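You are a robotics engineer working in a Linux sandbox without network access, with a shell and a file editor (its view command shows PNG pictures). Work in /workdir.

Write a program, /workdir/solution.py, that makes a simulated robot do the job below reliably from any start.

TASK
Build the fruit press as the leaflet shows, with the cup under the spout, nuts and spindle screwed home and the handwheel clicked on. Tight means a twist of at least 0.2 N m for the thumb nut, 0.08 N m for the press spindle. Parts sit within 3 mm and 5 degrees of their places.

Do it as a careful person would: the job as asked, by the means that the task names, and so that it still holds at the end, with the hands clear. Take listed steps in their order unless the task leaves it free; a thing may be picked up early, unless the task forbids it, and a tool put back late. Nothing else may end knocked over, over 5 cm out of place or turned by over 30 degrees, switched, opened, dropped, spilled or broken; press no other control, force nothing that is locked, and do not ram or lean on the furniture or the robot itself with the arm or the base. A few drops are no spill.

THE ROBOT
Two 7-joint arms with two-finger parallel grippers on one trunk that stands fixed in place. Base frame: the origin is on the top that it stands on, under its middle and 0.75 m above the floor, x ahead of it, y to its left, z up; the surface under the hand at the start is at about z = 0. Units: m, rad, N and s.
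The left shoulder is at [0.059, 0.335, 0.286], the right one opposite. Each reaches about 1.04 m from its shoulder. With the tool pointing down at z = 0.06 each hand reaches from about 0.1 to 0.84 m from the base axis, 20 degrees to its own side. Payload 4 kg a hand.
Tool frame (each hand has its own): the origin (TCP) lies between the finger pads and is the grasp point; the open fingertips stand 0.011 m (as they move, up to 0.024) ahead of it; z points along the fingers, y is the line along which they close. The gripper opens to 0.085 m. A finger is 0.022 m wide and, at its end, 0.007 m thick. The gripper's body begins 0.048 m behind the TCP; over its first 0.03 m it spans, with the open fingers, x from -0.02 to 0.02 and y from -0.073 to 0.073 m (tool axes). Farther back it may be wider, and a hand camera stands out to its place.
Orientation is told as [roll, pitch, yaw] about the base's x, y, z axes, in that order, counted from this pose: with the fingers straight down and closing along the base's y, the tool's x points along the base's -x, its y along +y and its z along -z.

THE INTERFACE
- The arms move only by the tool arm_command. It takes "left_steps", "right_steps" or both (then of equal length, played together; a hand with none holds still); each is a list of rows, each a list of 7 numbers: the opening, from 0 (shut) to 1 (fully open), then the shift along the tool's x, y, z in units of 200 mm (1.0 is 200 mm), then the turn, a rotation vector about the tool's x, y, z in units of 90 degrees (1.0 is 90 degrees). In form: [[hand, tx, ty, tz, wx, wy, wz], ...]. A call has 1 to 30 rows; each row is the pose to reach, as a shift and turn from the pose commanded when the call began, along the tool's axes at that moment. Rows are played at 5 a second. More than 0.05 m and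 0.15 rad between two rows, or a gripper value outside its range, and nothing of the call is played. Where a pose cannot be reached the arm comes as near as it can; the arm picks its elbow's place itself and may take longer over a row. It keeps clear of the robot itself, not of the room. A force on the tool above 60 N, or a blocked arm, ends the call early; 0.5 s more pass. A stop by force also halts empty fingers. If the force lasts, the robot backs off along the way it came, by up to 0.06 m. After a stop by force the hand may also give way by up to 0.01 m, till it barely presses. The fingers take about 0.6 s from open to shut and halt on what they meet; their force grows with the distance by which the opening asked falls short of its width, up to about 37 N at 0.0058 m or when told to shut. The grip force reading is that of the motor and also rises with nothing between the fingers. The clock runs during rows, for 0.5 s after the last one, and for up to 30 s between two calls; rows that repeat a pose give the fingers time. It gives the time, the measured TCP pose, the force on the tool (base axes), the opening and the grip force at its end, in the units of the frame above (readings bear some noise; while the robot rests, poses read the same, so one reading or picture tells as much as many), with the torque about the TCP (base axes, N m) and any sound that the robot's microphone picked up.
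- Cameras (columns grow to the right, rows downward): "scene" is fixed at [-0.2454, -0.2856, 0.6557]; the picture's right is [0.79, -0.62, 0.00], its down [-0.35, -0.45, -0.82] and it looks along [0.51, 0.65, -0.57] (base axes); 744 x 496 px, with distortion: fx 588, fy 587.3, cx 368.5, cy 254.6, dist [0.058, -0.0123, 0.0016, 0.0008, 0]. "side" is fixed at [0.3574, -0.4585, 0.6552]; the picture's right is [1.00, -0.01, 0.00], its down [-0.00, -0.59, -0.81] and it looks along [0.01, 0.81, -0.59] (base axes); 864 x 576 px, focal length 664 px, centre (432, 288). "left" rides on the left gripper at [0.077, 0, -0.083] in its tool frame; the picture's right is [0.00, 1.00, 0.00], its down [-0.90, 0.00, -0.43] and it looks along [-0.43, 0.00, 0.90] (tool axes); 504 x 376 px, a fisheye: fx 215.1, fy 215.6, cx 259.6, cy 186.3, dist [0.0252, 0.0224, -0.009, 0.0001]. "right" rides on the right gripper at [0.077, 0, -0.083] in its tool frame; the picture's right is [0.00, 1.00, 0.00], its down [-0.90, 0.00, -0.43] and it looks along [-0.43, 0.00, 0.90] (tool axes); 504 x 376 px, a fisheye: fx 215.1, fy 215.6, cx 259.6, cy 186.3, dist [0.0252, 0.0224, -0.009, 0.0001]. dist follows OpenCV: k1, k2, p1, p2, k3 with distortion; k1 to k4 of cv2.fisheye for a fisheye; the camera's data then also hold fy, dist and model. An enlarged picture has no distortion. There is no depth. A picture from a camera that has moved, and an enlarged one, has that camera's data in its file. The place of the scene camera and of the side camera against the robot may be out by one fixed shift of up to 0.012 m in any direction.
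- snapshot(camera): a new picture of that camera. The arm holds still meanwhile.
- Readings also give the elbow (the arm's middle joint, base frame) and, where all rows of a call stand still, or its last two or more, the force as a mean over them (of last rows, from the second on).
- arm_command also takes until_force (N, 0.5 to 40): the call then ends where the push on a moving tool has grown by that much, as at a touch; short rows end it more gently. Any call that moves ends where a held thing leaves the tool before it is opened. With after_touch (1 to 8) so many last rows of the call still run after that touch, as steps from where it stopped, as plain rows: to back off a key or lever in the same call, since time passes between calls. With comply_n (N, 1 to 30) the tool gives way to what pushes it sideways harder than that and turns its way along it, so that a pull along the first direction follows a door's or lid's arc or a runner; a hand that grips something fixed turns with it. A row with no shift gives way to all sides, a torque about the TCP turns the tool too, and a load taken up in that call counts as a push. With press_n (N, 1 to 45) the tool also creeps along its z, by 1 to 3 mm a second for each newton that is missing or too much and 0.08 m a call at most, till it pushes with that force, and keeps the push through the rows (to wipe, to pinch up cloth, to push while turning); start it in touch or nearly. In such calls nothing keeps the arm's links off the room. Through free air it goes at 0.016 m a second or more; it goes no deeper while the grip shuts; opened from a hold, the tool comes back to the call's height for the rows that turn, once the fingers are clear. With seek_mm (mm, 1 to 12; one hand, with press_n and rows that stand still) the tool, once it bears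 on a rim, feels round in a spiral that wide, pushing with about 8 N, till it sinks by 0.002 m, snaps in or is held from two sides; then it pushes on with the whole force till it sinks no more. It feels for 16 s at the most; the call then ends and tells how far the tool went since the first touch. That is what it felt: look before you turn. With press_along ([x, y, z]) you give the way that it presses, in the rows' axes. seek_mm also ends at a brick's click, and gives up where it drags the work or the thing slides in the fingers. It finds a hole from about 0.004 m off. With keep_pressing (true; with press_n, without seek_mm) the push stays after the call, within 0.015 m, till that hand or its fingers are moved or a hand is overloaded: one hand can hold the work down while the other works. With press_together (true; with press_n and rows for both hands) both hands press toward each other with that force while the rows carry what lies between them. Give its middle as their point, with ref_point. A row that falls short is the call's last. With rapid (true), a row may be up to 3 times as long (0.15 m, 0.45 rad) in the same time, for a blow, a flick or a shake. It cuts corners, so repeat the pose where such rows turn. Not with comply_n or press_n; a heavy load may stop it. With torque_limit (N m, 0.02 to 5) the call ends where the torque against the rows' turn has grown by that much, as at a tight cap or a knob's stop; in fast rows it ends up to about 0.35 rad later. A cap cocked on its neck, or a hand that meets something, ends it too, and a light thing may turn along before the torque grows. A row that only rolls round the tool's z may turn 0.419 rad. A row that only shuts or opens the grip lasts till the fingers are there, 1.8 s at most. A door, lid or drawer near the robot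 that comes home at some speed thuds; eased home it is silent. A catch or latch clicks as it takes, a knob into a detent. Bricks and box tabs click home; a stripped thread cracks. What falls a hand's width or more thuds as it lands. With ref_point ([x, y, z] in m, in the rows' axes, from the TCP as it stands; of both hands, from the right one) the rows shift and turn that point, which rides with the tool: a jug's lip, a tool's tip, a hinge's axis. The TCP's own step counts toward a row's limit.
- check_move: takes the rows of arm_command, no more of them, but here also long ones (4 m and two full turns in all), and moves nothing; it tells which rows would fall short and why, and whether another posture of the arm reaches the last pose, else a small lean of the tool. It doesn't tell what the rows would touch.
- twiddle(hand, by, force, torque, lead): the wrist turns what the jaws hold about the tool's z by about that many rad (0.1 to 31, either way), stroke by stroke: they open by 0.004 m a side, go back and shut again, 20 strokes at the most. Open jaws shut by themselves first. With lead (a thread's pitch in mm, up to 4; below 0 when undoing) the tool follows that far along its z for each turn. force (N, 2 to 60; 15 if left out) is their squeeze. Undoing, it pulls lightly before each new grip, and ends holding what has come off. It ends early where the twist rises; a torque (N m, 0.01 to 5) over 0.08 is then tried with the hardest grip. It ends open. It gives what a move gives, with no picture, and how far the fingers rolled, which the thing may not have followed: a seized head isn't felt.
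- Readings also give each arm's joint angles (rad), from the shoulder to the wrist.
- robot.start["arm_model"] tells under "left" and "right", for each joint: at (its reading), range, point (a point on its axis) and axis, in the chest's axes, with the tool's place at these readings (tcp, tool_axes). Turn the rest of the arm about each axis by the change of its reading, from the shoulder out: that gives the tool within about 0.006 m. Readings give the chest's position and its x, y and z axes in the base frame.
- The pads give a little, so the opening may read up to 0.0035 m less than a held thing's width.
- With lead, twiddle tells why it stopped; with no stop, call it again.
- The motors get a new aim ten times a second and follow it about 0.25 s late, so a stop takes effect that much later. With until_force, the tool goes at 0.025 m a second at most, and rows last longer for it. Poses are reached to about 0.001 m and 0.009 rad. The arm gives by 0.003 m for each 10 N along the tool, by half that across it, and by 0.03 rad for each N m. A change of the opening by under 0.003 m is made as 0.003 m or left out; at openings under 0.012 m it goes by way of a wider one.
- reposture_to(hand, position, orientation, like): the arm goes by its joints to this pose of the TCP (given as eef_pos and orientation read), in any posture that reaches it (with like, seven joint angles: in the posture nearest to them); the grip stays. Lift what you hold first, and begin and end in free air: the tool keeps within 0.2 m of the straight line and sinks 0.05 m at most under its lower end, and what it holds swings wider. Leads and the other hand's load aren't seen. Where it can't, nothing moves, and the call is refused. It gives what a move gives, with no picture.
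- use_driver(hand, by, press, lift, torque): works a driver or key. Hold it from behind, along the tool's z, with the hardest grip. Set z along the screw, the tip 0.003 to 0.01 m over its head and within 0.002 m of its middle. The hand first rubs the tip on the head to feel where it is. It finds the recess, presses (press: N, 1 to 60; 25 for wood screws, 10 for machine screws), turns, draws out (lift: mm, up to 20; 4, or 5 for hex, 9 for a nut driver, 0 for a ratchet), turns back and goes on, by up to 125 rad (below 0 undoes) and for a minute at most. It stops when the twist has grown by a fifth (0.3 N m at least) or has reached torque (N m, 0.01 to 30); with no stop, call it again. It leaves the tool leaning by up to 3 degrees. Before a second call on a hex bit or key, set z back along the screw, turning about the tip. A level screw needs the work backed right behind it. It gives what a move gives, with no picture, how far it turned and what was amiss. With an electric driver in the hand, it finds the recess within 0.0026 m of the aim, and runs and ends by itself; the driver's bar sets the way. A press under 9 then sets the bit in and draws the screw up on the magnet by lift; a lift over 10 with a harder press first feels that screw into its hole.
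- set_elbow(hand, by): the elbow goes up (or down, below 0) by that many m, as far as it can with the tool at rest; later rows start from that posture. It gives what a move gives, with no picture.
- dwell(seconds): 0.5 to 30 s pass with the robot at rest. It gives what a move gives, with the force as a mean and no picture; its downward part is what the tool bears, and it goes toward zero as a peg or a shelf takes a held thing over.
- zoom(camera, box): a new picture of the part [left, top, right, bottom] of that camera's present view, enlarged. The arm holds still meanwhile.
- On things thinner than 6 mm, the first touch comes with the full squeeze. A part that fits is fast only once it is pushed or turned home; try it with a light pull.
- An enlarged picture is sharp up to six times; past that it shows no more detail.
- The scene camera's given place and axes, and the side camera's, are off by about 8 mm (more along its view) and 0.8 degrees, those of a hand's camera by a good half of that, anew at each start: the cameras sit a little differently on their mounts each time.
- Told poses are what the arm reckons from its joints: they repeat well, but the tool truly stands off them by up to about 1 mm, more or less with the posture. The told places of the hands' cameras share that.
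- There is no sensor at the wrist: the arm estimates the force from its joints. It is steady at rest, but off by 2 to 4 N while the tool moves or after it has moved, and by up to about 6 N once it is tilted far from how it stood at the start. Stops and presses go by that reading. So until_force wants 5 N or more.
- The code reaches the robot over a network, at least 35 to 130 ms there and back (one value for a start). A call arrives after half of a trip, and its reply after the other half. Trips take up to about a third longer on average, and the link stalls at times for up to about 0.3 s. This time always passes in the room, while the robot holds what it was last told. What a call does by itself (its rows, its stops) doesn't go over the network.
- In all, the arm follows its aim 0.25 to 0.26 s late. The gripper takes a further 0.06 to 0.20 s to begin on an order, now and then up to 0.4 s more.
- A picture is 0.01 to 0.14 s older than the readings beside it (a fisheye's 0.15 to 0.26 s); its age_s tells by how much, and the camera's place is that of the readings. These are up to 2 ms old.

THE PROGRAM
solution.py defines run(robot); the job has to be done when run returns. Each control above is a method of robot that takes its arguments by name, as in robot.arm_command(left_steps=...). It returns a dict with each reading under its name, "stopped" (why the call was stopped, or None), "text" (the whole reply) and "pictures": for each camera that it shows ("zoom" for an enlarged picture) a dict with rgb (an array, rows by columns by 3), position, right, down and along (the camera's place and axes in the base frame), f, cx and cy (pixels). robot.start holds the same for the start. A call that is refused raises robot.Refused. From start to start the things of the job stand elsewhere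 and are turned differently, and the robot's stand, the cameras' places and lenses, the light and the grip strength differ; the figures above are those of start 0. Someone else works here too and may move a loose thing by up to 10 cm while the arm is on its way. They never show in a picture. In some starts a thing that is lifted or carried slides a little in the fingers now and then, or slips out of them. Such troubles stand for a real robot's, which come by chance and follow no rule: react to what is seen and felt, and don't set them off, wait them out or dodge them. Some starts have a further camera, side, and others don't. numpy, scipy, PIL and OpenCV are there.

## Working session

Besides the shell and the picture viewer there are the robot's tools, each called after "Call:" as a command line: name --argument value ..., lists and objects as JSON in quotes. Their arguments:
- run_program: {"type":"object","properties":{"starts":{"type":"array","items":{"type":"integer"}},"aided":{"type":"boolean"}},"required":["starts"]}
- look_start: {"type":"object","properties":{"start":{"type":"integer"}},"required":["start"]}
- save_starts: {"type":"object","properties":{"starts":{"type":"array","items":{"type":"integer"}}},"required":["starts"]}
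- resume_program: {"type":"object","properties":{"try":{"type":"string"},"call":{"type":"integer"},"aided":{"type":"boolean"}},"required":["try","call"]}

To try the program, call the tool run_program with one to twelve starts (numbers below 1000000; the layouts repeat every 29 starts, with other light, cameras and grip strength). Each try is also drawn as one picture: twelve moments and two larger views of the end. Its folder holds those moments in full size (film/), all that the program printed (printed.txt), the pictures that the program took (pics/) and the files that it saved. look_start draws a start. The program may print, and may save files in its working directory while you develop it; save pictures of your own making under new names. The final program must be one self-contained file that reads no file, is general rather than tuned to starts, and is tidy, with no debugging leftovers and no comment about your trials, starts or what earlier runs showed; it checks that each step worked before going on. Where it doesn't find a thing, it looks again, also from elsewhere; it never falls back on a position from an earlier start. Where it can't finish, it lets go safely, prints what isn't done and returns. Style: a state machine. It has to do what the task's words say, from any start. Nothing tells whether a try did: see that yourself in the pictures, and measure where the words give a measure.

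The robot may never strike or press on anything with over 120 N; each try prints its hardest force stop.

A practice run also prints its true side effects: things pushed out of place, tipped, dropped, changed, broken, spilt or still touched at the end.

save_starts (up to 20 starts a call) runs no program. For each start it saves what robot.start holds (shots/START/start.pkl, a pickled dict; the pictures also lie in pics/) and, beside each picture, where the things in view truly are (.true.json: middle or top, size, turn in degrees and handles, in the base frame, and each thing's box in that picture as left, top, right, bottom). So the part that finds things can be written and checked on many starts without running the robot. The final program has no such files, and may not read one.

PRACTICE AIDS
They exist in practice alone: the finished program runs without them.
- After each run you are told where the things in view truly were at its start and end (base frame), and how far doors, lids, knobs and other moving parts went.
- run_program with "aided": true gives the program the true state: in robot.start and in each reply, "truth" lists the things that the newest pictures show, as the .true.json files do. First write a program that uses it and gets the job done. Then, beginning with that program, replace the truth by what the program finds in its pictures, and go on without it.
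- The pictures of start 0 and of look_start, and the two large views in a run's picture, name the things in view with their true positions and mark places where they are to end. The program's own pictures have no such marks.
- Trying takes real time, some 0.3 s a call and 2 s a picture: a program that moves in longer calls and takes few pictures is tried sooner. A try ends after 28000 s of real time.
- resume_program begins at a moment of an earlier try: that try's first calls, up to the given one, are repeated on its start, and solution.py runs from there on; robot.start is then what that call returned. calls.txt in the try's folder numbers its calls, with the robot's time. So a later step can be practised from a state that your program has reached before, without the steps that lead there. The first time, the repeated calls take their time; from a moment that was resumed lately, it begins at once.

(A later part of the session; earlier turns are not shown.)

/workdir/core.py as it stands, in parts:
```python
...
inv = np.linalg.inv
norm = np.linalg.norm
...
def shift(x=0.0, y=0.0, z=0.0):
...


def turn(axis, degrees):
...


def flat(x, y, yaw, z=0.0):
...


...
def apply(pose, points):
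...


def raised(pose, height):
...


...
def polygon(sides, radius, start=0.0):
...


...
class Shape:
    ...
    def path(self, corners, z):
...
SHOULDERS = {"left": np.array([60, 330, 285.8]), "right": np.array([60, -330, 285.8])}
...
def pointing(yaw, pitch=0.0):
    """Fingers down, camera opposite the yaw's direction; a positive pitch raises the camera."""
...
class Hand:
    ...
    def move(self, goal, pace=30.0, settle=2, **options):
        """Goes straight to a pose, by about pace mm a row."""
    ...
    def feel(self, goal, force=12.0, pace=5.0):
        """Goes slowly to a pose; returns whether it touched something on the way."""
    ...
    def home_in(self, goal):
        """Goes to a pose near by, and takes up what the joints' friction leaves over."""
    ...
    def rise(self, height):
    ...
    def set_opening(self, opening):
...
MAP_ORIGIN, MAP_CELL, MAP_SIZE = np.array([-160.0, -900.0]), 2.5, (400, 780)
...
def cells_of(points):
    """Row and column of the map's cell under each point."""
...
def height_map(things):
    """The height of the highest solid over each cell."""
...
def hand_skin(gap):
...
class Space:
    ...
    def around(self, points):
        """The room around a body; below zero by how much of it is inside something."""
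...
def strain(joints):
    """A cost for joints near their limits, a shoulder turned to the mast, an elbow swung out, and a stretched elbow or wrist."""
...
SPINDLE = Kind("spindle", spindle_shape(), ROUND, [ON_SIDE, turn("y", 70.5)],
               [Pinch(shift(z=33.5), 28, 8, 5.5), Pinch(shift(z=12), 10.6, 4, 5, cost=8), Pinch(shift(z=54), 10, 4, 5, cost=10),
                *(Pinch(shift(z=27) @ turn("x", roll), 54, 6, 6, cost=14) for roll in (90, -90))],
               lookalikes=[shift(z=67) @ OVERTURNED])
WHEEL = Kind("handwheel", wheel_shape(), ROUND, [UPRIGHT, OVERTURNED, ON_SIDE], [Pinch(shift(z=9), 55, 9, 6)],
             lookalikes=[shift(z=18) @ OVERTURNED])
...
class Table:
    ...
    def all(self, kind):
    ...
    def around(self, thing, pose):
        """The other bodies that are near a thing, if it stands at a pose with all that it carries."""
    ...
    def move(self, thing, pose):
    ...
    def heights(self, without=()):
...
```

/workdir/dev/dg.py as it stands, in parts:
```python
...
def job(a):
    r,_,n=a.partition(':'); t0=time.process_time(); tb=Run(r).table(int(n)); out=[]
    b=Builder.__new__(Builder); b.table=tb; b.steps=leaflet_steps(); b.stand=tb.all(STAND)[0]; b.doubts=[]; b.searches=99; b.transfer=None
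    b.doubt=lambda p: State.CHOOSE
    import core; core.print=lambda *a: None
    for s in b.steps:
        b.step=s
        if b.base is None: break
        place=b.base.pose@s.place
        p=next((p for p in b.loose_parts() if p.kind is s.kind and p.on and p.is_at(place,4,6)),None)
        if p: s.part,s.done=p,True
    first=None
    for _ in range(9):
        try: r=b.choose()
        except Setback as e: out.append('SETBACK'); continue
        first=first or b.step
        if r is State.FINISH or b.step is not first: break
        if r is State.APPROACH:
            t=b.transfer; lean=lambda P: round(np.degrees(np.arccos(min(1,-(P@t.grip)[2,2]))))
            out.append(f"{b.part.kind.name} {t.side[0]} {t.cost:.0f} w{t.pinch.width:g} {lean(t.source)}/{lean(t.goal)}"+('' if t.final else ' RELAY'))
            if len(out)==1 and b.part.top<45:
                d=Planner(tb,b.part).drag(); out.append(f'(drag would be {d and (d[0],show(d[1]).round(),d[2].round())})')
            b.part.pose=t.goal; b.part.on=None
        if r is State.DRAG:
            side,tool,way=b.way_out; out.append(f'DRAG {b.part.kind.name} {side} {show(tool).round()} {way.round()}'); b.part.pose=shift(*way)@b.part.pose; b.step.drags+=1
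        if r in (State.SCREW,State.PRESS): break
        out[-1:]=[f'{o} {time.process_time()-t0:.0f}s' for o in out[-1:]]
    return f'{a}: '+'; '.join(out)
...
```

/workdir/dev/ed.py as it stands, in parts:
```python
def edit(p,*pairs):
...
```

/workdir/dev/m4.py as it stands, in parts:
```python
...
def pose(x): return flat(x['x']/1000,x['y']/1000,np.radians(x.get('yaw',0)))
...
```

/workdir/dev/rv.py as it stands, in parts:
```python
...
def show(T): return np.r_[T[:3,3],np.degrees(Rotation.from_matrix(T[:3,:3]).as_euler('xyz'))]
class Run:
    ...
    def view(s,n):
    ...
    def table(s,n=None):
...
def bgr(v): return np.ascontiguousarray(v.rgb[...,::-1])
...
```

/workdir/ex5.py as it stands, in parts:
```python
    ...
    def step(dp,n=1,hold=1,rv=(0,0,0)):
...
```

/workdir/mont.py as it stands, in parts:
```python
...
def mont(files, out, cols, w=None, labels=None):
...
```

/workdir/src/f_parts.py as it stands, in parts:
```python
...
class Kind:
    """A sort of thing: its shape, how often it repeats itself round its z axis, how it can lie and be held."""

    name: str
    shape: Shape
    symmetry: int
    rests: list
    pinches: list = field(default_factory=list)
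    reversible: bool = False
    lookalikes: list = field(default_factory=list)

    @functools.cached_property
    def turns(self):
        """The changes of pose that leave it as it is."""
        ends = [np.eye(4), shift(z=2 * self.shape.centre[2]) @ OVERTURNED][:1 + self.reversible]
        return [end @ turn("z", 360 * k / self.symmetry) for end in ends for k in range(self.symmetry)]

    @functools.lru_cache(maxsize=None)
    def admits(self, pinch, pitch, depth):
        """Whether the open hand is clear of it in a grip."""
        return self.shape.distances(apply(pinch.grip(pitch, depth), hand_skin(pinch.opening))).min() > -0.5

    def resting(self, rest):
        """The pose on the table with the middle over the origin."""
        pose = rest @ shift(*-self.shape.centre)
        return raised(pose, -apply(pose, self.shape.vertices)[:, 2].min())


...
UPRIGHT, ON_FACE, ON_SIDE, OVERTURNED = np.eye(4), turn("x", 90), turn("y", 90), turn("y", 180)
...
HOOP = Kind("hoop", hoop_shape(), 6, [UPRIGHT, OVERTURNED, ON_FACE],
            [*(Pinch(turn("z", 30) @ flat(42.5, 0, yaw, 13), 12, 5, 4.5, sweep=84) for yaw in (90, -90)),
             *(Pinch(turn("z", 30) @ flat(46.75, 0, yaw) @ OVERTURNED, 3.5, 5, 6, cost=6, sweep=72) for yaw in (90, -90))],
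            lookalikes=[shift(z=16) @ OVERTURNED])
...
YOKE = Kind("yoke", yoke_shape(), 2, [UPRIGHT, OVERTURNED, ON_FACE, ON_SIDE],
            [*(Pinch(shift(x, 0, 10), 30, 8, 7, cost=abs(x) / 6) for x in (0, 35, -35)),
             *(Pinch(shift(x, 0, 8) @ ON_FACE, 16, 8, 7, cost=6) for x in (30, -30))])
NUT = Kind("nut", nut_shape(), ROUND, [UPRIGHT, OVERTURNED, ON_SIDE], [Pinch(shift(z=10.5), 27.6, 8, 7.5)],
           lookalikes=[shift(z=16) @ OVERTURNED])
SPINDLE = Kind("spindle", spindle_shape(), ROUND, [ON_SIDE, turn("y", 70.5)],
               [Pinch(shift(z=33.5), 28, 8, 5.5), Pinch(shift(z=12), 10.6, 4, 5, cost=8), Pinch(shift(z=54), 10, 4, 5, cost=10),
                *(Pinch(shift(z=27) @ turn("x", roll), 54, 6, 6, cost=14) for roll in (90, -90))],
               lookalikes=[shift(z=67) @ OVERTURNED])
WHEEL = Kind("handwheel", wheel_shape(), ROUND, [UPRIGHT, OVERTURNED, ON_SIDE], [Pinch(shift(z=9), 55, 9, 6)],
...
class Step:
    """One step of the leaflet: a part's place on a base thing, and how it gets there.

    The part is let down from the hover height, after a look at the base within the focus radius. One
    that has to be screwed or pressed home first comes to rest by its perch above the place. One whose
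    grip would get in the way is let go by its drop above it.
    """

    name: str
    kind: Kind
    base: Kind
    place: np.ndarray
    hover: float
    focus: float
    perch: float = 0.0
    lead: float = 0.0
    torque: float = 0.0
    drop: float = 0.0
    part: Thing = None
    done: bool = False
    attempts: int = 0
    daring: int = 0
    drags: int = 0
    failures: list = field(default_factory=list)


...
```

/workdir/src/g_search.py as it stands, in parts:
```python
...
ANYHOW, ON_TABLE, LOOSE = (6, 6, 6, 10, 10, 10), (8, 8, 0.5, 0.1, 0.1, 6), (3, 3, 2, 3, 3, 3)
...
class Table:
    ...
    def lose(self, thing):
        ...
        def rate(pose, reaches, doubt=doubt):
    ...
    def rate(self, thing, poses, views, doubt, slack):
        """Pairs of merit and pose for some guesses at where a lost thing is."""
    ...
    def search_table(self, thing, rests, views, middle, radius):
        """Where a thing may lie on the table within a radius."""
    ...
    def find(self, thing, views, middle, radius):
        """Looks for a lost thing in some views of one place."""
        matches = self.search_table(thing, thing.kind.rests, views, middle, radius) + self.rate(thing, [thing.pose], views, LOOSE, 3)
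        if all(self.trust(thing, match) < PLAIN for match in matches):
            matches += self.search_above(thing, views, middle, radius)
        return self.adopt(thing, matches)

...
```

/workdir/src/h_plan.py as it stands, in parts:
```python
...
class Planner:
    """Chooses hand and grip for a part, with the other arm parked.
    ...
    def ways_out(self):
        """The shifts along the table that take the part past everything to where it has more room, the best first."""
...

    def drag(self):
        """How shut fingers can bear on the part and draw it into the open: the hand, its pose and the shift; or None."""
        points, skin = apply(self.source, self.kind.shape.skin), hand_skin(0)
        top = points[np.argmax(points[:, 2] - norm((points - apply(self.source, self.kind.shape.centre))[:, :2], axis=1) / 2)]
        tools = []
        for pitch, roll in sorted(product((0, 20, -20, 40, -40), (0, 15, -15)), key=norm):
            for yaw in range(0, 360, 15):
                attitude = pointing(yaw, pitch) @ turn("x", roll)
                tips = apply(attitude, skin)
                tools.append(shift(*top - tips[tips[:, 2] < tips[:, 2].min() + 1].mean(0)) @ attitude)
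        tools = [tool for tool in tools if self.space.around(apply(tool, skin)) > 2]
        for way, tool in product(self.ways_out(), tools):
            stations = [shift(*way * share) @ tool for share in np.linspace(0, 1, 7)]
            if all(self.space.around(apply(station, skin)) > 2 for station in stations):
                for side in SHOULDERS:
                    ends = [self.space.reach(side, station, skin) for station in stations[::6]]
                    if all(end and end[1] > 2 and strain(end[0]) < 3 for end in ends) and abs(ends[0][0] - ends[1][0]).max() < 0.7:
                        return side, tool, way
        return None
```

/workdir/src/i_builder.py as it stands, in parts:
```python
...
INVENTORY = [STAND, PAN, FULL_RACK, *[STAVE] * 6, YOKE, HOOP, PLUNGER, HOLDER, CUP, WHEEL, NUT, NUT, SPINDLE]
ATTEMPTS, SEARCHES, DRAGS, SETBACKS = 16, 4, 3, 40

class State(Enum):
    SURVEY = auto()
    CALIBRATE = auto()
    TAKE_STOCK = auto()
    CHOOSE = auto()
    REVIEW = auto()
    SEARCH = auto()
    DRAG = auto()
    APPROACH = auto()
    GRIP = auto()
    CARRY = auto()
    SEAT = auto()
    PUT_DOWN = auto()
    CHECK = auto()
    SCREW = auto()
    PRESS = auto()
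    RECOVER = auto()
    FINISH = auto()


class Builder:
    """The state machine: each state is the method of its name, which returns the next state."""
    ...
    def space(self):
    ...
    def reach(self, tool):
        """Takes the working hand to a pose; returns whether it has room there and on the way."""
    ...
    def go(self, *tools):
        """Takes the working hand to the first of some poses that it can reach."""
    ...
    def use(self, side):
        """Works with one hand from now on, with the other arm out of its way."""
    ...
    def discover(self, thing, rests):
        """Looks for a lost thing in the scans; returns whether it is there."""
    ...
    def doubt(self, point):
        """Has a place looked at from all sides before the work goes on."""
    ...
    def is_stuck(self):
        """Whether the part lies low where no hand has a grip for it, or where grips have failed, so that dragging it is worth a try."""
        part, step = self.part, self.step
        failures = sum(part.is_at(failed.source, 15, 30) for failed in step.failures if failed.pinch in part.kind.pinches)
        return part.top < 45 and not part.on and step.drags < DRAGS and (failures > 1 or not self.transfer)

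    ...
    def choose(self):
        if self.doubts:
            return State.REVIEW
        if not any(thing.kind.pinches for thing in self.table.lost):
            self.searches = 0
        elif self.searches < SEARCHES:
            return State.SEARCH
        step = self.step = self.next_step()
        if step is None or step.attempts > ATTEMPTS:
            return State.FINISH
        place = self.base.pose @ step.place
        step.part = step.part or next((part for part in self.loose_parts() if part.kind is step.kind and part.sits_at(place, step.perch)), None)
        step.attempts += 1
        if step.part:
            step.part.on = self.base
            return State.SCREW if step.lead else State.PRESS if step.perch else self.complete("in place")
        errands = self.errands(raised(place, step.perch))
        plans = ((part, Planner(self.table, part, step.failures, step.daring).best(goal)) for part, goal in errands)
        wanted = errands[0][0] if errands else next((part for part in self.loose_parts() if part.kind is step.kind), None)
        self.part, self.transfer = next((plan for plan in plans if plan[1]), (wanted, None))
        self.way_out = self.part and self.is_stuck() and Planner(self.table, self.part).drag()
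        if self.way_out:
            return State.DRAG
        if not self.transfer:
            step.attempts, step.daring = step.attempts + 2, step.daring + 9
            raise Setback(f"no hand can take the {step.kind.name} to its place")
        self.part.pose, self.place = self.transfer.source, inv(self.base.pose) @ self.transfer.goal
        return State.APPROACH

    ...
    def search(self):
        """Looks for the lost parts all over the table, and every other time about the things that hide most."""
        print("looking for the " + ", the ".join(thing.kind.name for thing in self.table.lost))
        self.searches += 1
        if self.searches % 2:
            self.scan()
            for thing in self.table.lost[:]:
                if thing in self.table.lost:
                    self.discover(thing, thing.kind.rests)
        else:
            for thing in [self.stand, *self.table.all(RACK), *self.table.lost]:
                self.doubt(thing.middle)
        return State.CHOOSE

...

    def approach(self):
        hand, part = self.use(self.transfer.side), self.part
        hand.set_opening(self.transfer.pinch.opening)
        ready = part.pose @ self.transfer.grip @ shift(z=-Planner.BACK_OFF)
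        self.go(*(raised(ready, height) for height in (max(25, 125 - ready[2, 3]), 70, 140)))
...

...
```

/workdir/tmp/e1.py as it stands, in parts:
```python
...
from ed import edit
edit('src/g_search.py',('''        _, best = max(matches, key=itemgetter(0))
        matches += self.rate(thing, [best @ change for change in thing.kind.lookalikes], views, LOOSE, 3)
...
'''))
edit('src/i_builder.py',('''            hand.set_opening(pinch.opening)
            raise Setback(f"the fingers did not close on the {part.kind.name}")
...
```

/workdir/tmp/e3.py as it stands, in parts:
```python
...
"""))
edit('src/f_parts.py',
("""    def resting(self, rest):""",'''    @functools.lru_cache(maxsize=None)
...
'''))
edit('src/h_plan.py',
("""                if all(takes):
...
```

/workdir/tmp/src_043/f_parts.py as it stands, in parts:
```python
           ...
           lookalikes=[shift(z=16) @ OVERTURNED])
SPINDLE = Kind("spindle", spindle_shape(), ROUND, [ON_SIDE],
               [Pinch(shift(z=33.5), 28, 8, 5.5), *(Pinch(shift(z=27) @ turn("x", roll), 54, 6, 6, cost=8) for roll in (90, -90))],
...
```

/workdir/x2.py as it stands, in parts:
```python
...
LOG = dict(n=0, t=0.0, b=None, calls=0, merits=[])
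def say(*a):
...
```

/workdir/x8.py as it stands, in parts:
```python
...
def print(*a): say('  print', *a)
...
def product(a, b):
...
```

```bash
cd /workdir; cat dev/ed.py; cat src/a_geometry.py | sed -n 1,105p; grep -n "def leaflet_shape" -A12 src/b_shapes.py; grep -n "def gripper_shape" -B8 -A32 src/b_shapes.py; grep -n "def spindle_shape" -A12 src/b_shapes.py; cat dev/rv.py
```

```text
def edit(p,*pairs):
    p='/workdir/'+p; s=open(p).read()
    for old,new in pairs:
        if isinstance(old,tuple):
            a=s.index(old[0]); b=s.index(old[1],a) if old[1] else len(s); s=s[:a]+new+s[b:]
        else:
            assert s.count(old)==1,(p,old,s.count(old)); s=s.replace(old,new)
    open(p,'w').write(s)
"""Builds the fruit press.

The hand cameras survey the table and find every part by its edges. A state machine then takes the
parts in the leaflet's order: look, grip, carry, fit, check. Lengths are in mm and poses are 4 x 4
matrices in the base frame; angles are in degrees, except for joints and rotation vectors (rad).
"""
import functools
from dataclasses import dataclass, field, replace
from enum import Enum, auto
from itertools import product
from operator import itemgetter

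import cv2
import numpy as np
from scipy import ndimage
from scipy.spatial.transform import Rotation

# ------------------------------------------------------------------------------------- geometry

inv = np.linalg.inv
norm = np.linalg.norm


def frame(position=(0, 0, 0), axes=np.eye(3)):
    pose = np.eye(4)
    pose[:3, :3], pose[:3, 3] = axes, position
    return pose


def shift(x=0.0, y=0.0, z=0.0):
    return frame((x, y, z))


def turn(axis, degrees):
    c, s = np.cos(np.radians(degrees)), np.sin(np.radians(degrees))
    i, j = {"x": (1, 2), "y": (2, 0), "z": (0, 1)}[axis]
    pose = np.eye(4)
    pose[i, i], pose[i, j], pose[j, i], pose[j, j] = c, -s, s, c
    return pose


def flat(x, y, yaw, z=0.0):
    return shift(x, y, z) @ turn("z", yaw)


def twist(vector):
    """The pose for a shift and a rotation vector."""
    return frame(vector[:3], Rotation.from_rotvec(vector[3:]).as_matrix())


def untwist(pose):
    return np.r_[pose[:3, 3], Rotation.from_matrix(pose[:3, :3]).as_rotvec()]


def apply(pose, points):
    return np.asarray(points) @ pose[:3, :3].T + pose[:3, 3]


def raised(pose, height):
    return shift(z=height) @ pose


def yaw_of(pose):
    return np.degrees(np.arctan2(pose[1, 0], pose[0, 0]))


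def angle_between(a, b):
    return np.degrees(np.arctan2(norm(np.cross(a, b)), np.dot(a, b)))


def wrap(angle, period=360.0):
    return (angle + period / 2) % period - period / 2


def polygon(sides, radius, start=0.0):
    angles = np.radians(start) + 2 * np.pi * np.arange(sides) / sides
    return radius * np.c_[np.cos(angles), np.sin(angles)]


def hexagon(apothem):
    return polygon(6, apothem / np.cos(np.pi / 6))


def rectangle(x0, x1, y0, y1):
    return np.array([[x0, y0], [x1, y0], [x1, y1], [x0, y1]], float)


def spun(corners, degrees):
    return np.asarray(corners) @ turn("z", degrees)[:2, :2].T


def attitudes_of(step, period):
    """Turns in all directions, about step degrees apart, of a thing that repeats itself round z with a period."""
    found = []
    for lean in np.linspace(0, 180, int(180 / step) + 2):
        for roll in np.linspace(0, period, int(period / step * abs(np.sin(np.radians(lean)))) + 1, endpoint=False):
            found += [turn("z", yaw) @ turn("y", lean) @ turn("z", roll) for yaw in np.arange(0, 360, step)]
    return found


def distance_to_segment(points, a, b):
    share = np.clip((points - a) @ (b - a) / ((b - a) @ (b - a)), 0, 1)
    return norm(points - a - share[..., None] * (b - a), axis=-1)


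231:def leaflet_shape():
232-    """A board that leans back by 30 degrees; x points from the middle of its lower edge to its back."""
233-    shape = Shape()
234-    for x in np.arange(0, 150, 7.5):
235-        shape.prism(rectangle(x, 165, -213, 213), x * 1.732, (x + 7.5) * 1.732)
236-    return shape
237-
238-
239-def fingertip(gap):
240-    """How far the fingertips stand ahead of the TCP."""
241-    return np.sqrt(58.0**2 - (gap / 2 - 6) ** 2) - 34
242-
243-
237-
238-
239-def fingertip(gap):
240-    """How far the fingertips stand ahead of the TCP."""
241-    return np.sqrt(58.0**2 - (gap / 2 - 6) ** 2) - 34
242-
243-
244-@functools.lru_cache(maxsize=None)
245:def gripper_shape(gap):
246-    """The hand in the tool frame; its edges are those of the light strip on each finger pad."""
247-    shape, tip, half = Shape(), fingertip(gap), gap / 2
248-    for side in (1, -1):
249-        for start, end, width, outer in ((0, 6, 11, 8), (6, 28, 11, 13), (28, 38, 11, 20), (38, 44, 13, 26), (44, 52, 18, 34), (52, 66, 20, 48)):
250-            shape.prism(rectangle(-width, width, half, min(half + outer, 75)) * (1, side), tip - end, tip - start)
251-        for y in (half + 1.6, half + 6.65):
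252-            shape.line((11, side * y, tip - 36.6), (11, side * y, tip - 2.6))
253-        for z in (tip - 36.6, tip - 2.6):
254-            shape.line((11, side * (half + 1.6), z), (11, side * (half + 6.65), z))
255-    knuckles = min(half + 64, 75)
256-    shape.prism(rectangle(-20, 20, -knuckles, knuckles), -93, -48).prism(polygon(12, 44), -170, -80)
257-    shape.prism(rectangle(-56, -30, -18, 18), -118, -80).prism(rectangle(30, 80, -46, 46), -170, -135)
258-    return shape
259-
260-
261-CAMERA_BODY = Shape().prism(rectangle(66, 102, -16, 16), -114, -79).prism(rectangle(38, 70, -16, 16), -130, -100)
262-
263-
211:def spindle_shape():
212-    """From the tip up: thread, head and the handwheel's pin."""
213-    shape = Shape().rod(5.3, 1.5, 26).rod(14, 26, 41).rod(5, 41, 53)
214-    return shape.ring(3.8, 0).ring(14, 26).ring(14, 41).ring(3.7, 54)
215-
216-
217-def wheel_shape():
218-    return Shape("red").ring(27.3, 14).ring(27.3, 0).ring(12, 16).prism(polygon(24, 27.3), 0, 14).prism(polygon(12, 11), 14, 18)
219-
220-
221-def rack_shape(filled):
222-    shape = Shape("grey", *["oak"] * filled).block(rectangle(-64.5, 64.5, -54.5, 54.5), 0, 12)
223-    for slot in RACK_SLOTS:
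"""helpers for looking at logged runs"""
import sys,pickle,glob,os; sys.path.insert(0,'/workdir'); sys.path.insert(0,'/workdir/dev')
from core import *
from mont import mont
np.set_printoptions(precision=2,suppress=True,linewidth=200)
K={k.name:k for k in (STAND,LEAFLET,RACK,HOLDER,CUP,PAN,STAVE,HOOP,PLUNGER,YOKE,NUT,SPINDLE,WHEEL)}
def folder(r): return r if os.path.isdir(r) else sorted(glob.glob(f'/workdir/runs/*{r}'))[-1]
def show(T): return np.r_[T[:3,3],np.degrees(Rotation.from_matrix(T[:3,:3]).as_euler('xyz'))]
class Run:
    def __init__(s,r):
        s.dir=folder(r); s.raw={}
        with open(s.dir+'/views.pkl','rb') as f:
            while True:
                try: d=pickle.load(f); s.raw[d['n']]=d
                except EOFError: break
        s.tables={int(os.path.basename(f)[5:-4]):pickle.load(open(f,'rb')) for f in glob.glob(s.dir+'/table*.pkl')}
        t=s.tables[min(s.tables)]; s.L={h:Lens(t['lens'][h]) for h in t['lens']}
        for h in s.L: s.L[h].error=t['err'][h]
    def view(s,n):
        d=s.raw[n]; v=View.__new__(View); v.tool,v.gap,v.focal,v.middle,v.lens=d['tool'],d['gap'],d['focal'],d['middle'],s.L[d['side']]; v.rgb=cv2.imdecode(d['png'],1); v.side=d['side']; return v
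    def table(s,n=None):
        t=s.tables[max([k for k in s.tables if n is None or k<=n] or [min(s.tables)])] if n else s.tables[min(s.tables)]
        st=s.raw[n]['state'] if n else t; tb=Table(); tb.things=[Thing(K[k],p) for k,p in st['things']]; tb.corner=t['corner']; tb.lost=[Thing(K[k],p) for k,p in st.get('lost',[])]; [setattr(a,'on',tb.things[i]) for a,i in zip(tb.things,st.get('on',[])) if i is not None]; tb.clutter=t['clutter'].astype(np.float32); return tb
PAL=np.uint8([dict(wood=(120,170,210),oak=(30,80,150),grey=(160,160,160),green=(40,140,40),red=(0,0,220),brass=(0,220,220),blue=(220,60,0))[t[0]] for t in TINTS])
def tintpic(v): return PAL[v.tints]
def bgr(v): return np.ascontiguousarray(v.rgb[...,::-1])
def draw(v,items,others=(),reach=1):
    im=bgr(v).copy()
    for shape,pose in items:
        oth=[o for o in [*others,*items,v.gripper] if o[1] is not pose]
        m=Matches(v,shape,pose,reach,oth); ok=m.agreeing(pose)
        for u,k in zip(v.project(apply(pose,m.points)),ok): cv2.circle(im,tuple(int(a) for a in np.round(u*16)),14,(0,255,0) if k else (255,0,255),-1,cv2.LINE_AA,4)
    return im
if __name__=='__main__':
    # rv.py RUN n n n ... : logged overlays (or raw views); prefix t for tints
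    R=Run(sys.argv[1]); ims=[]
    for a in sys.argv[2:]:
        n=int(a.lstrip('tr')); f=f'{R.dir}/v{n:03d}.jpg'
        ims.append(tintpic(R.view(n)) if a[0]=='t' else cv2.imread(f) if os.path.exists(f) and a[0]!='r' else bgr(R.view(n)))
    mont(ims,'/workdir/tmp/m.png',min(len(ims),3 if len(ims)<10 else 4),None if len(ims)<10 else 378,sys.argv[2:])
def mappic(tb):
    h=height_map([t.body for t in tb.things]); c=tb.clutter
    im=np.zeros((*MAP_SIZE,3),np.uint8); im[...,1]=np.where(h>0,70+h*.7,0).clip(0,255); im[...,2]=np.where(c>0,70+c,0).clip(0,255); im[...,0]=(c>200)*200
    r,q=cells_of(tb.corner); im[r]=255; im[:,q]=255
    return im[::-1,::-1][20:370,30:780].copy()
```

```bash
cd /workdir; export OMP_NUM_THREADS=1 OPENCV_FOR_THREADS_NUM=1
python3 - <<'E'
import sys; sys.path.insert(0,'dev')
from ed import edit
edit('src/h_plan.py',(('    def drag(self):',None),'''    def push(self):
        """How shut fingers can get behind the part and push it into the open: the hand, its first pose and its shift; or None."""
        skin, middle = hand_skin(0), apply(self.source, self.kind.shape.centre)
        leans = sorted(product((0, 20, -20, 40, -40), (0, 15, -15)), key=norm)
        for way in self.ways_out():
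            line = flat(*middle[:2], np.degrees(np.arctan2(way[1], way[0])))
            part = apply(inv(line) @ self.source, self.kind.shape.skin)
            for (pitch, roll), yaw, height in product(leans, (90, -90, 0, 180, 45, -45, 135, -135), (3, 14)):
                attitude = pointing(yaw, pitch) @ turn("x", roll)
                hand = apply(attitude, skin)
                tip = hand[hand[:, 2] < hand[:, 2].min() + 1].mean(0) - (0, 0, height)
                fingers, met = (hand - tip)[hand[:, 2] - tip[2] < part[:, 2].max() + 2], part[(abs(part[:, 1]) < 14) & (part[:, 2] > height + 2)]
                if len(met):
                    tool = line @ shift(met[:, 0].min() - fingers[:, 0].max() - 4) @ shift(*-tip) @ attitude
                    side = self.pusher(tool, way, skin)
                    if side:
                        return side, tool, way
        return None

    def pusher(self, tool, way, skin):
        """The side whose hand has room to go a straight way from a pose, or None."""
        stations = [shift(*way * share) @ tool for share in np.linspace(0, 1, 7)]
        if all(self.space.around(apply(station, skin)) > 1 for station in stations):
            for side in SHOULDERS:
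                ends = [self.space.reach(side, station, skin) for station in stations[::6]]
                if all(end and end[1] > 1 and strain(end[0]) < 3 for end in ends) and abs(ends[0][0] - ends[1][0]).max() < 0.7:
                    return side
        return None
'''))
edit('src/i_builder.py',(('    def drag(self):','    def approach(self):'),'''    def push(self):
        side, tool, way = self.way_out
        hand, part = self.use(side), self.part
        self.step.pushes += 1
        hand.set_opening(0)
        self.go(raised(tool, 70), raised(tool, 140))
        hand.home_in(raised(tool, part.top + 10))
        if not hand.feel(tool):
            hand.feel(shift(*way) @ tool, force=15)
            part.pose = shift(*hand.tool[:2, 3] - tool[:2, 3]) @ part.pose
            hand.move(shift(*-5 * way / norm(way)) @ hand.aim)
        hand.rise(70)
        return self.doubt(part.middle)

'''),
('ATTEMPTS, SEARCHES, DRAGS, SETBACKS = 16, 4, 3, 40','ATTEMPTS, SEARCHES, PUSHES, SETBACKS = 16, 4, 3, 40'),
('    DRAG = auto()','    PUSH = auto()'),
('so that dragging it is worth a try','so that a push is worth a try'),
('step.drags < DRAGS','step.pushes < PUSHES'),
('Planner(self.table, self.part).drag()','Planner(self.table, self.part).push()'),
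('return State.DRAG','return State.PUSH'))
edit('src/f_parts.py',('    drags: int = 0','    pushes: int = 0'))
E
sed -i 's/\.drag()/.push()/; s/State.DRAG/State.PUSH/; s/\.drags/.pushes/; s/DRAG /PUSH /; s/drag would/push would/' dev/dg.py
python3 build.py src_run.py; time python3 dev/dg.py 044_start79:247 044_start80:272 044_start76:216 044_start71:226
```

```text
2193 lines
044_start79:247: PUSH handwheel left [ 473.  368.   40. -180.  -20.  120.] [-21. -77.   0.] 12s; handwheel r 50 w55 17/54 RELAY 27s; handwheel r 14 w55 54/36 27s
044_start80:272: SETBACK; SETBACK; SETBACK; SETBACK; SETBACK; SETBACK
044_start76:216: SETBACK; SETBACK; SETBACK; SETBACK; SETBACK; spindle l 29 w10.6 25/25 RELAY 181s; spindle l 7 w28 47/24 181s
044_start71:226: spindle r 24 w10.6 6/13 RELAY; (push would be ('left', array([ 283.,   -1.,   40., -180.,   20., -150.]), array([-77.,  21.,   0.]))) 7s; spindle l 7 w28 34/36 7s
real	3m29.923s
user	4m55.942s
sys	0m0.248s
```

```bash
cd /workdir; export OMP_NUM_THREADS=1 OPENCV_FOR_THREADS_NUM=1
cat > dev/pu.py <<'E'
import sys,time; sys.path.insert(0,'/workdir/dev')
from rv import *
ims=[]
for a,kind in (('044_start80:272',WHEEL),('044_start76:216',SPINDLE),('044_start79:247',WHEEL),('044_start71:226',SPINDLE)):
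    r,n=a.split(':'); R=Run(r); tb=R.table(int(n)); p=tb.all(kind)[0]; P=Planner(tb,p); t0=time.process_time()
    w=P.ways_out(); print(a,show(p.pose),p.middle,'around',P.space.around(apply(p.pose,kind.shape.skin)),len(w),[x[:2].round() for x in w[:6]],time.process_time()-t0)
    h=tb.heights(without=[p]); hp=height_map([p.body]); r0,c0=cells_of(p.middle)
    im=np.zeros((*MAP_SIZE,3),np.uint8); im[...,1]=np.where(h>0,60+h*.9,0).clip(0,255); im[...,2]=(hp>0)*255; im[...,0]=(tb.clutter>0)*200
    ims.append(cv2.resize(im[r0-70:r0+70,c0-70:c0+70][::-1,::-1],None,fx=3,fy=3,interpolation=0))
    ims.append(cv2.resize(bgr(R.view(int(n))),(420,420)))
mont(ims,'tmp/m.png',4,None,None)
E
python3 dev/pu.py
```

```text
044_start80:272 [505.5   18.63  19.41 179.11   0.81 -45.86] [505.31  18.62  10.41] around 1.0 5 [array([ -0., -80.]), array([  -0., -120.]), array([  0., 120.]), array([ 0., 80.]), array([ -0., -40.])] 0.0048172089999999335
044_start76:216 [470.53 591.3    4.56  67.78 -28.12  18.88] [474.09 565.86  13.65] around -1.6 8 [array([-60., 104.]), array([-85.,  85.]), array([-40.,  69.]), array([-31., 116.]), array([-21.,  77.]), array([-57.,  57.])] 0.006349035000000058
044_start79:247 [465.29 322.23  21.59 178.76  18.83  -5.84] [462.38 322.33  13.08] around 3.0 11 [array([ -0., -80.]), array([-21., -77.]), array([ 20., -35.]), array([ 10., -39.]), array([  -0., -120.]), array([ 21., -77.])] 0.006440679000000005
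044_start71:226 [ 218.02   -2.4    12.49 -179.53   89.99 -158.24] [243.41   7.49  12.49] around 3.0 20 [array([-77., -21.]), array([-69., -40.]), array([-80.,   0.]), array([-85., -85.]), array([-77.,  21.]), array([-20., -35.])] 0.008825345999999845
```

View /workdir/tmp/m.png

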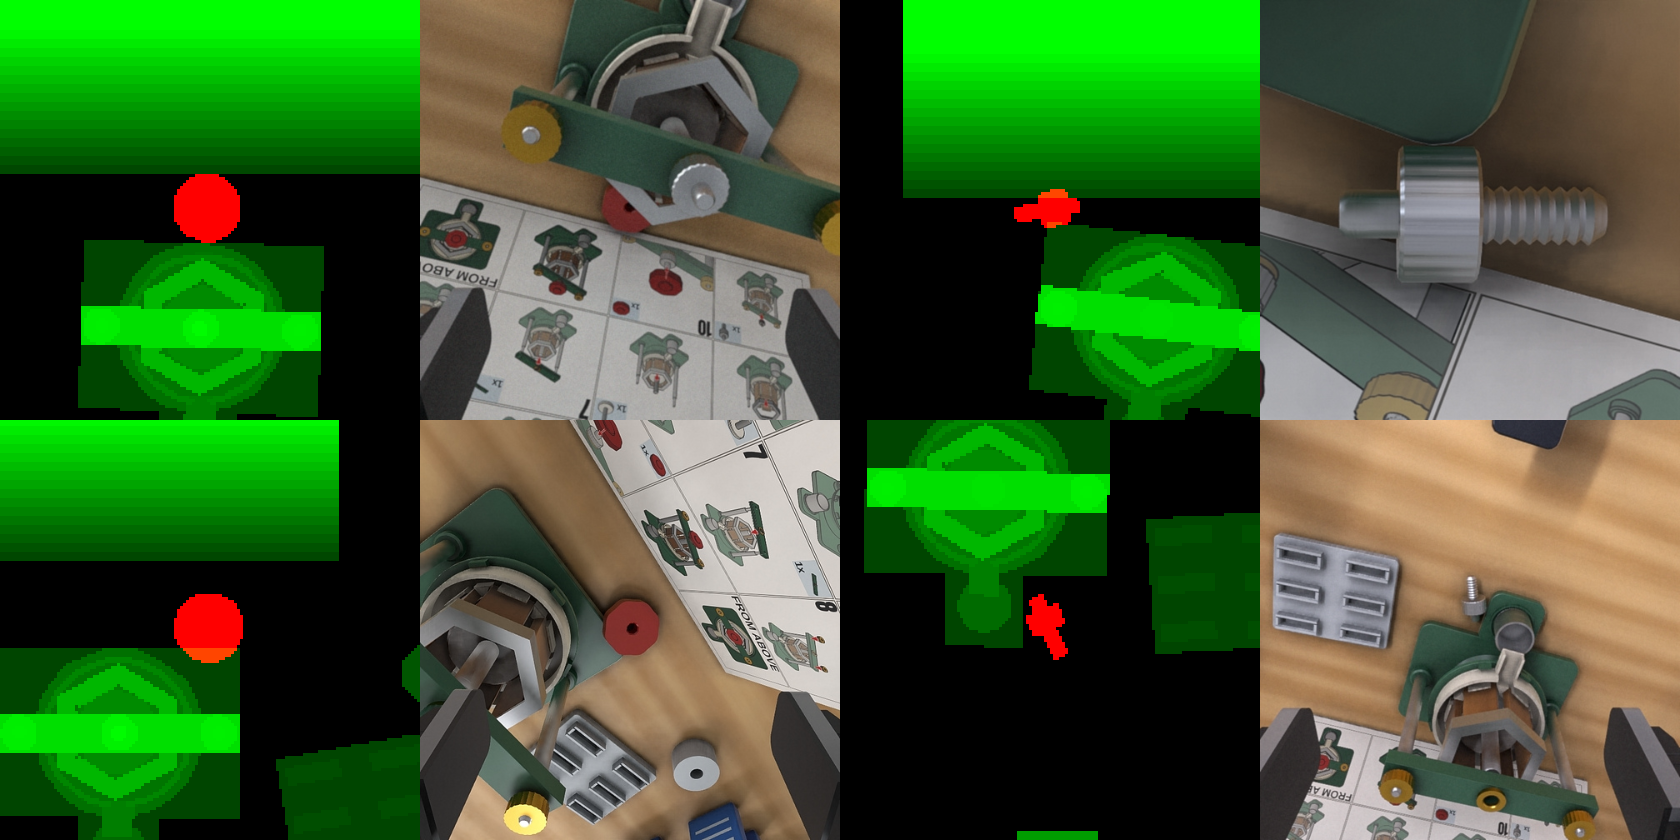

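```bash
cd /workdir; export OMP_NUM_THREADS=1 OPENCV_FOR_THREADS_NUM=1
cat > dev/pu2.py <<'E'
import sys,time; sys.path.insert(0,'/workdir/dev')
from rv import *
for a,kind in (('044_start80:272',WHEEL),('044_start76:216',SPINDLE)):
    r,n=a.split(':'); R=Run(r); tb=R.table(int(n)); p=tb.all(kind)[0]; self=Planner(tb,p); t0=time.process_time()
    skin, middle = hand_skin(0), p.middle; res=[]
    for way in self.ways_out():
        line = flat(*middle[:2], np.degrees(np.arctan2(way[1], way[0])))
        part = apply(inv(line) @ self.source, self.kind.shape.skin)
        for pitch,roll,yaw,height in product(range(-50,51,10),range(-30,31,10),range(0,360,15),(3,14)):
            attitude = pointing(yaw, pitch) @ turn("x", roll)
            hand = apply(attitude, skin)
            tip = hand[hand[:, 2] < hand[:, 2].min() + 1].mean(0) - (0, 0, height)
            fingers, met = (hand - tip)[hand[:, 2] - tip[2] < part[:, 2].max() + 2], part[(abs(part[:, 1]) < 14) & (part[:, 2] > height + 2)]
            if len(met):
                tool = line @ shift(met[:, 0].min() - fingers[:, 0].max() - 4) @ shift(*-tip) @ attitude
                r0=self.space.around(apply(tool,skin))
                if r0>-3:
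                    room=min(self.space.around(apply(shift(*way*s)@tool,skin)) for s in np.linspace(0,1,7))
                    res.append((room,tuple(way[:2].round()),pitch,roll,yaw,height,room>1 and self.pusher(tool,way,skin)))
    print(a,len(skin),time.process_time()-t0,sum(r[0]>1 for r in res),sum(bool(r[-1]) for r in res))
    for r in sorted(res,key=lambda r:-r[0])[:12]: print(r)
    for r in [r for r in res if r[-1]][:12]: print('ok',r)
E
python3 dev/pu2.py | sed 's/np.float64//g'
```

```text
044_start80:272 3022 9.560665261 1 1
((3.0), ((-0.0), (-40.0)), 10, 20, 60, 14, 'left')
((1.0), ((-0.0), (-80.0)), 20, 0, 90, 14, np.False_)
((1.0), ((-0.0), (-120.0)), 20, 0, 60, 14, np.False_)
((1.0), ((-0.0), (-120.0)), 20, 0, 90, 14, np.False_)
((1.0), ((0.0), (120.0)), 20, 0, 270, 14, np.False_)
((1.0), ((0.0), (80.0)), 20, 0, 270, 14, np.False_)
((1.0), ((-0.0), (-40.0)), 20, 0, 60, 14, np.False_)
((1.0), ((-0.0), (-40.0)), 20, 0, 90, 14, np.False_)
((1.0), ((-0.0), (-40.0)), 20, 10, 90, 14, np.False_)
((-0.2), ((-0.0), (-80.0)), 20, -10, 120, 14, np.False_)
((-0.2), ((-0.0), (-80.0)), 20, 0, 120, 14, np.False_)
((-0.2), ((-0.0), (-80.0)), 20, 10, 60, 14, np.False_)
ok ((3.0), ((-0.0), (-40.0)), 10, 20, 60, 14, 'left')
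044_start76:216 3022 10.500273089 0 0
```

```bash
cd /workdir; export OMP_NUM_THREADS=1 OPENCV_FOR_THREADS_NUM=1
python3 - <<'E'
import sys; sys.path.insert(0,'dev')
from ed import edit
edit('src/h_plan.py',(('    def push(self):',None),'''    def behind(self, way):
        """Poses of the shut hand with its fingertips just behind the part, as seen along a way; upright ones first."""
        line = flat(*apply(self.source, self.kind.shape.centre)[:2], np.degrees(np.arctan2(way[1], way[0])))
        part = apply(inv(line) @ self.source, self.kind.shape.skin)
        leans = sorted(product((0, 20, -20, 40, -40), (0, 15, -15)), key=norm)
        for (pitch, roll), yaw, height in product(leans, (90, -90, 0, 180, 45, -45, 135, -135), (3, 14)):
            attitude = pointing(yaw, pitch) @ turn("x", roll)
            hand = apply(attitude, hand_skin(0))
            lowered = shift(*(0, 0, height) - hand[hand[:, 2] < hand[:, 2].min() + 1].mean(0))
            hand, met = apply(lowered, hand), part[(abs(part[:, 1]) < 14) & (part[:, 2] > height + 2)]
            if len(met):
                yield line @ shift(met[:, 0].min() - hand[hand[:, 2] < part[:, 2].max() + 2, 0].max() - 4) @ lowered @ attitude

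    def push(self):
        """How the part can be pushed into the open: the hand, its first pose and its shift; or None."""
        skin = hand_skin(0)
        for margin, way in product((2, -3), self.ways_out()):
            for tool in self.behind(way):
                stations = [shift(*way * share) @ tool for share in np.linspace(0, 1, 7)]
                if all(self.space.around(apply(station, skin)) > margin for station in stations):
                    for side in SHOULDERS:
                        ends = [self.space.reach(side, station, skin) for station in stations[::6]]
                        if all(end and end[1] > margin and strain(end[0]) < 3 for end in ends) and abs(ends[0][0] - ends[1][0]).max() < 0.7:
                            return side, tool, way
        return None
'''))
E
python3 build.py src_run.py; time python3 dev/dg.py 044_start79:247 044_start80:272  044_start71:226
python3 dev/rv.py 045_start80 r54 r55 r56 r57 r58 r59; grep -n "v5[0-9]\|adopt\|views\|REVIEW\|SEARCH" runs/045_start80/log.txt | sed -n 14,50p | cut -c1-200
```

```text
2190 lines
044_start79:247: PUSH handwheel left [ 473.  368.   40. -180.  -20.  120.] [-21. -77.   0.] 13s; handwheel r 50 w55 17/54 RELAY 27s; handwheel r 14 w55 54/36 27s
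044_start80:272: PUSH handwheel left [ 504.   68.   39. -165.    0.  135.] [ -0. -80.   0.] 14s; PUSH handwheel left [520. -37.  39. 180. -40.  60.] [ -60. -104.    0.] 26s; handwheel l 28 w55 47/42 RELAY 28s; handwheel r 13 w55 42/48 29s
044_start71:226: spindle r 24 w10.6 6/13 RELAY; (push would be ('left', array([ 283.,   -1.,   40., -180.,   20., -150.]), array([-77.,  21.,   0.]))) 7s; spindle l 7 w28 34/36 7s
28:[202 c94 cpu56]   views [48, 49, 50]
29:[202 c94 cpu56]   v50 many handwheel OK 0.83  d [ 0.8  1.1 -2.5 -0.5 -0.2  0. ] -> [ 620.7 -310.3   -2.5   -0.5   -0.2    7.5]
37:[229 c105 cpu57] REVIEW cup right [ 368.  -238.6   25. ]
38:[260 c115 cpu58]   views [51, 52, 53]
39:[260 c115 cpu58]   v53 many holder OK 0.93  d [-1.   0.2 -0.7  0.  -0.   0. ] -> [ 425.5 -264.6   -0.7    0.     0.     7.5]
40:[260 c115 cpu59]   v53 many rack OK 0.78 (0.78 0.67 of 6) d [-2.3 -0.7  0.   0.  -0.   0.1] -> [ 223.5 -207.8    0.     0.    -0.1   94. ]
41:[260 c115 cpu59]   v53 many stave OK 0.90  d [-0.3 -0.1 -1.1  0.   0.5  0. ] -> [ 260.2 -167.2   10.9    0.1    0.4   93.9]
42:[260 c115 cpu59]   v53 many stave OK 0.95  d [-0.3 -0.4 -1.3 -0.1  0.1  1. ] -> [ 225.4 -241.8   10.6   -0.1    0.    94.9]
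43:[260 c115 cpu59]   v53 many stave OK 0.88  d [ 0.1 -0.2 -0.6  0.4 -0.1 -0.2] -> [ 265.1 -238.6   11.3    0.4   -0.2   93.7]
44:[260 c115 cpu59]   v53 many spindle FAIL 0.01 (0.01 0.02 of 4) d [-1.4 -1.4  1.8 -0.4 -0.3 -0. ] -> [ 351.5 -219.1   15.4   -0.3   89.7  -53. ]
45:[260 c115 cpu59]   v53 many plunger OK 0.94  d [ 0.9  0.1 -0.9  0.1 -0.1 -0. ] -> [ 368.4 -165.5   -0.9    0.1   -0.1    1.8]
46:[260 c115 cpu60]   adopt True spindle 0.82 [ 328.7 -261.2    3.2    0.    70.5  -45. ] next ['0.53', '0.49']
54:[286 c125 cpu60] REVIEW cup right [ 398.8 -309.3   25. ]
55:[315 c134 cpu62]   views [54, 55, 56]
56:[315 c134 cpu62]   v56 many holder OK 0.91  d [-1.1  0.5 -1.   0.   0.  -0. ] -> [ 425.5 -264.3   -1.     0.     0.     7.5]
57:[315 c134 cpu62]   v56 many plunger OK 0.94  d [ 0.5  0.8 -2.1  0.1 -0.   0. ] -> [ 367.9 -164.8   -2.1    0.1   -0.     1.8]
58:[315 c134 cpu62]   v56 many spindle FAIL 0.02 (0.02 0.02 of 4) d [-3.1 -1.9  1.5  0.6  1.6 -0. ] -> [ 379.6 -292.8    6.7    0.6   72.1  -44.9]
59:[315 c134 cpu76]   adopt True spindle 0.65 [ 305.4 -452.5  144.9 -179.1   36.5   50.2] next ['0.58', '0.58']
67:[370 c148 cpu76] REVIEW cup left [220.3 241.1  25. ]
68:[398 c156 cpu78]   views [57, 58, 59]
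69:[398 c156 cpu78]   v59 many cup OK 0.92  d [ 0.8 -0.8  0.4 -0.1 -0.4 -0. ] -> [257.6 352.3   0.4  -0.1  -0.4   7.5]
70:[398 c156 cpu79]   v59 many hoop FAIL 0.36 (0.36 0.40 of 4) d [ 6.4 -2.9  0.1 -0.4 -2.   0.7] -> [226.8 238.6   0.1  -0.4  -2.    3.4]
71:[398 c156 cpu80]   adopt True hoop 0.94 [235.2 224.7  -0.2   0.   -0.   56.9] next ['0.54', '0.54']
79:[427 c166 cpu81] REVIEW cup left [257.1 -25.1  25. ]
80:[462 c175 cpu82]   views [60, 61, 62]
92:[492 c184 cpu84] REVIEW cup right [ 635.6 -369.5   25. ]
93:[528 c194 cpu85]   views [63, 64, 65]
95:[528 c194 cpu86]   adopt True handwheel 0.82 [ 634.7 -345.    -0.6    0.    -0.    -0. ] next ['0.58', '0.09']
real	0m35.271s
user	1m3.388s
sys	0m0.223s
```

```bash
cd /workdir; export OMP_NUM_THREADS=1 OPENCV_FOR_THREADS_NUM=1
grep -n "\.rests" src/*.py | cut -c1-170
python3 - <<'E'
import sys; sys.path.insert(0,'dev')
from ed import edit
edit('src/f_parts.py',
('''    """A sort of thing: its shape, how often it repeats itself round its z axis, how it can lie and be held."""
''','''    """A sort of thing: its shape, how often it repeats itself round its z axis, how it can lie and be held.

    It may be put down in one of its rests; after a fall it may also lie propped up in one of its tilts.
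    """
'''),
('''    lookalikes: list = field(default_factory=list)
''','''    lookalikes: list = field(default_factory=list)
    tilts: list = field(default_factory=list)
'''),
('[ON_SIDE, turn("y", 70.5)],','[ON_SIDE],'),
('lookalikes=[shift(z=67) @ OVERTURNED])','lookalikes=[shift(z=67) @ OVERTURNED], tilts=[turn("y", 70.5), turn("y", 124.7)])'))
edit('src/g_search.py',('self.search_table(thing, thing.kind.rests, views, middle, radius) + self.rate(thing, [thing.pose], views, LOOSE, 3)',
 'self.search_table(thing, thing.kind.rests + thing.kind.tilts, views, middle, radius)\n        matches += self.rate(thing, [thing.pose], views, LOOSE, 3)'))
edit('src/i_builder.py',('self.discover(thing, thing.kind.rests)\n','self.discover(thing, thing.kind.rests + thing.kind.tilts)\n'))
E
python3 build.py src_run.py
cat > dev/o45.py <<'E'
import sys,time; sys.path.insert(0,'/workdir/dev')
from rv import *
R=Run('045_start80'); tb=R.table(56); p=tb.all(SPINDLE)[0]; tb.lose(p); V=[R.view(n) for n in (54,55,56)]
print(tb.find(p,V,np.array([398.8,-309.3,25]),210),show(p.pose),p.middle, np.degrees(np.arccos(p.pose[2,2])))
print(sorted([(round(m,2),show(q).round().tolist()) for m,q in tb.search_table(p,SPINDLE.tilts[1:],V,np.array([398.8,-309.3,25]),210)])[-2:])
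E
python3 dev/o45.py
cat > x8.py <<'E'

# ---- development: push loose parts about on the open table
RNG = np.random.default_rng()
def print(*a): say('  print', *a)
TODO = [WHEEL, SPINDLE, NUT, SPINDLE, HOOP, YOKE, WHEEL, SPINDLE]
def ways_out(s):
    skin = apply(s.source, s.kind.shape.skin); found = []
    for heading in RNG.permutation(polygon(24, 1)):
        if all(s.space.around(skin + np.r_[l * heading, 0]) > 0 for l in range(10, 81, 10)) and s.source[0, 3] + 80 * heading[0] > 130: found.append(np.r_[80 * heading, 0])
    return found
Planner.ways_out = ways_out
_behind = Planner.behind
def behind(s, way):
    out = list(_behind(s, way)); return [out[k] for k in RNG.permutation(len(out))]
Planner.behind = behind
def choose(s):
    if s.doubts: return State.REVIEW
    if LOG.get('was') is not None:
        was, way = LOG.pop('was'); say('  PUSHED', s.part.kind.name, 'asked', way, 'moved', s.part.middle - was, 'lost' * (s.part in s.table.lost), show(s.part.pose))
    s.step = s.steps[0]
    while TODO:
        parts = s.table.all(TODO.pop(0))
        if parts and parts[0].top < 45:
            s.part = parts[0]; s.way_out = Planner(s.table, s.part).push()
            if s.way_out:
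                LOG['was'] = s.part.middle, s.way_out[2]; say('  PUSHING', s.part.kind.name, show(s.part.pose), s.way_out[0], show(s.way_out[1])); return State.PUSH
    return State.FINISH
Builder.choose = choose
E
python3 build.py x2.py x8.py
```

```text
src/g_search.py:280:        matches = self.search_table(thing, thing.kind.rests, views, middle, radius) + self.rate(thing, [thing.pose], views, LOOSE, 3)
src/h_plan.py:112:        for rest in self.kind.rests:
src/i_builder.py:282:        if not self.discover(self.stand, STAND.rests):
src/i_builder.py:312:                self.discover(thing, thing.kind.rests[:1])
src/i_builder.py:367:                    self.discover(thing, thing.kind.rests)
2195 lines
True [ 348.65 -268.79   34.02  180.     55.3   127.53] [ 362.3  -286.56   18.5 ] 124.69896182980885
[(np.float64(0.42), [282.0, -181.0, 35.0, -180.0, 55.0, -79.0]), (np.float64(0.48), [289.0, -226.0, 35.0, -180.0, 55.0, 78.0])]
2195 lines
```

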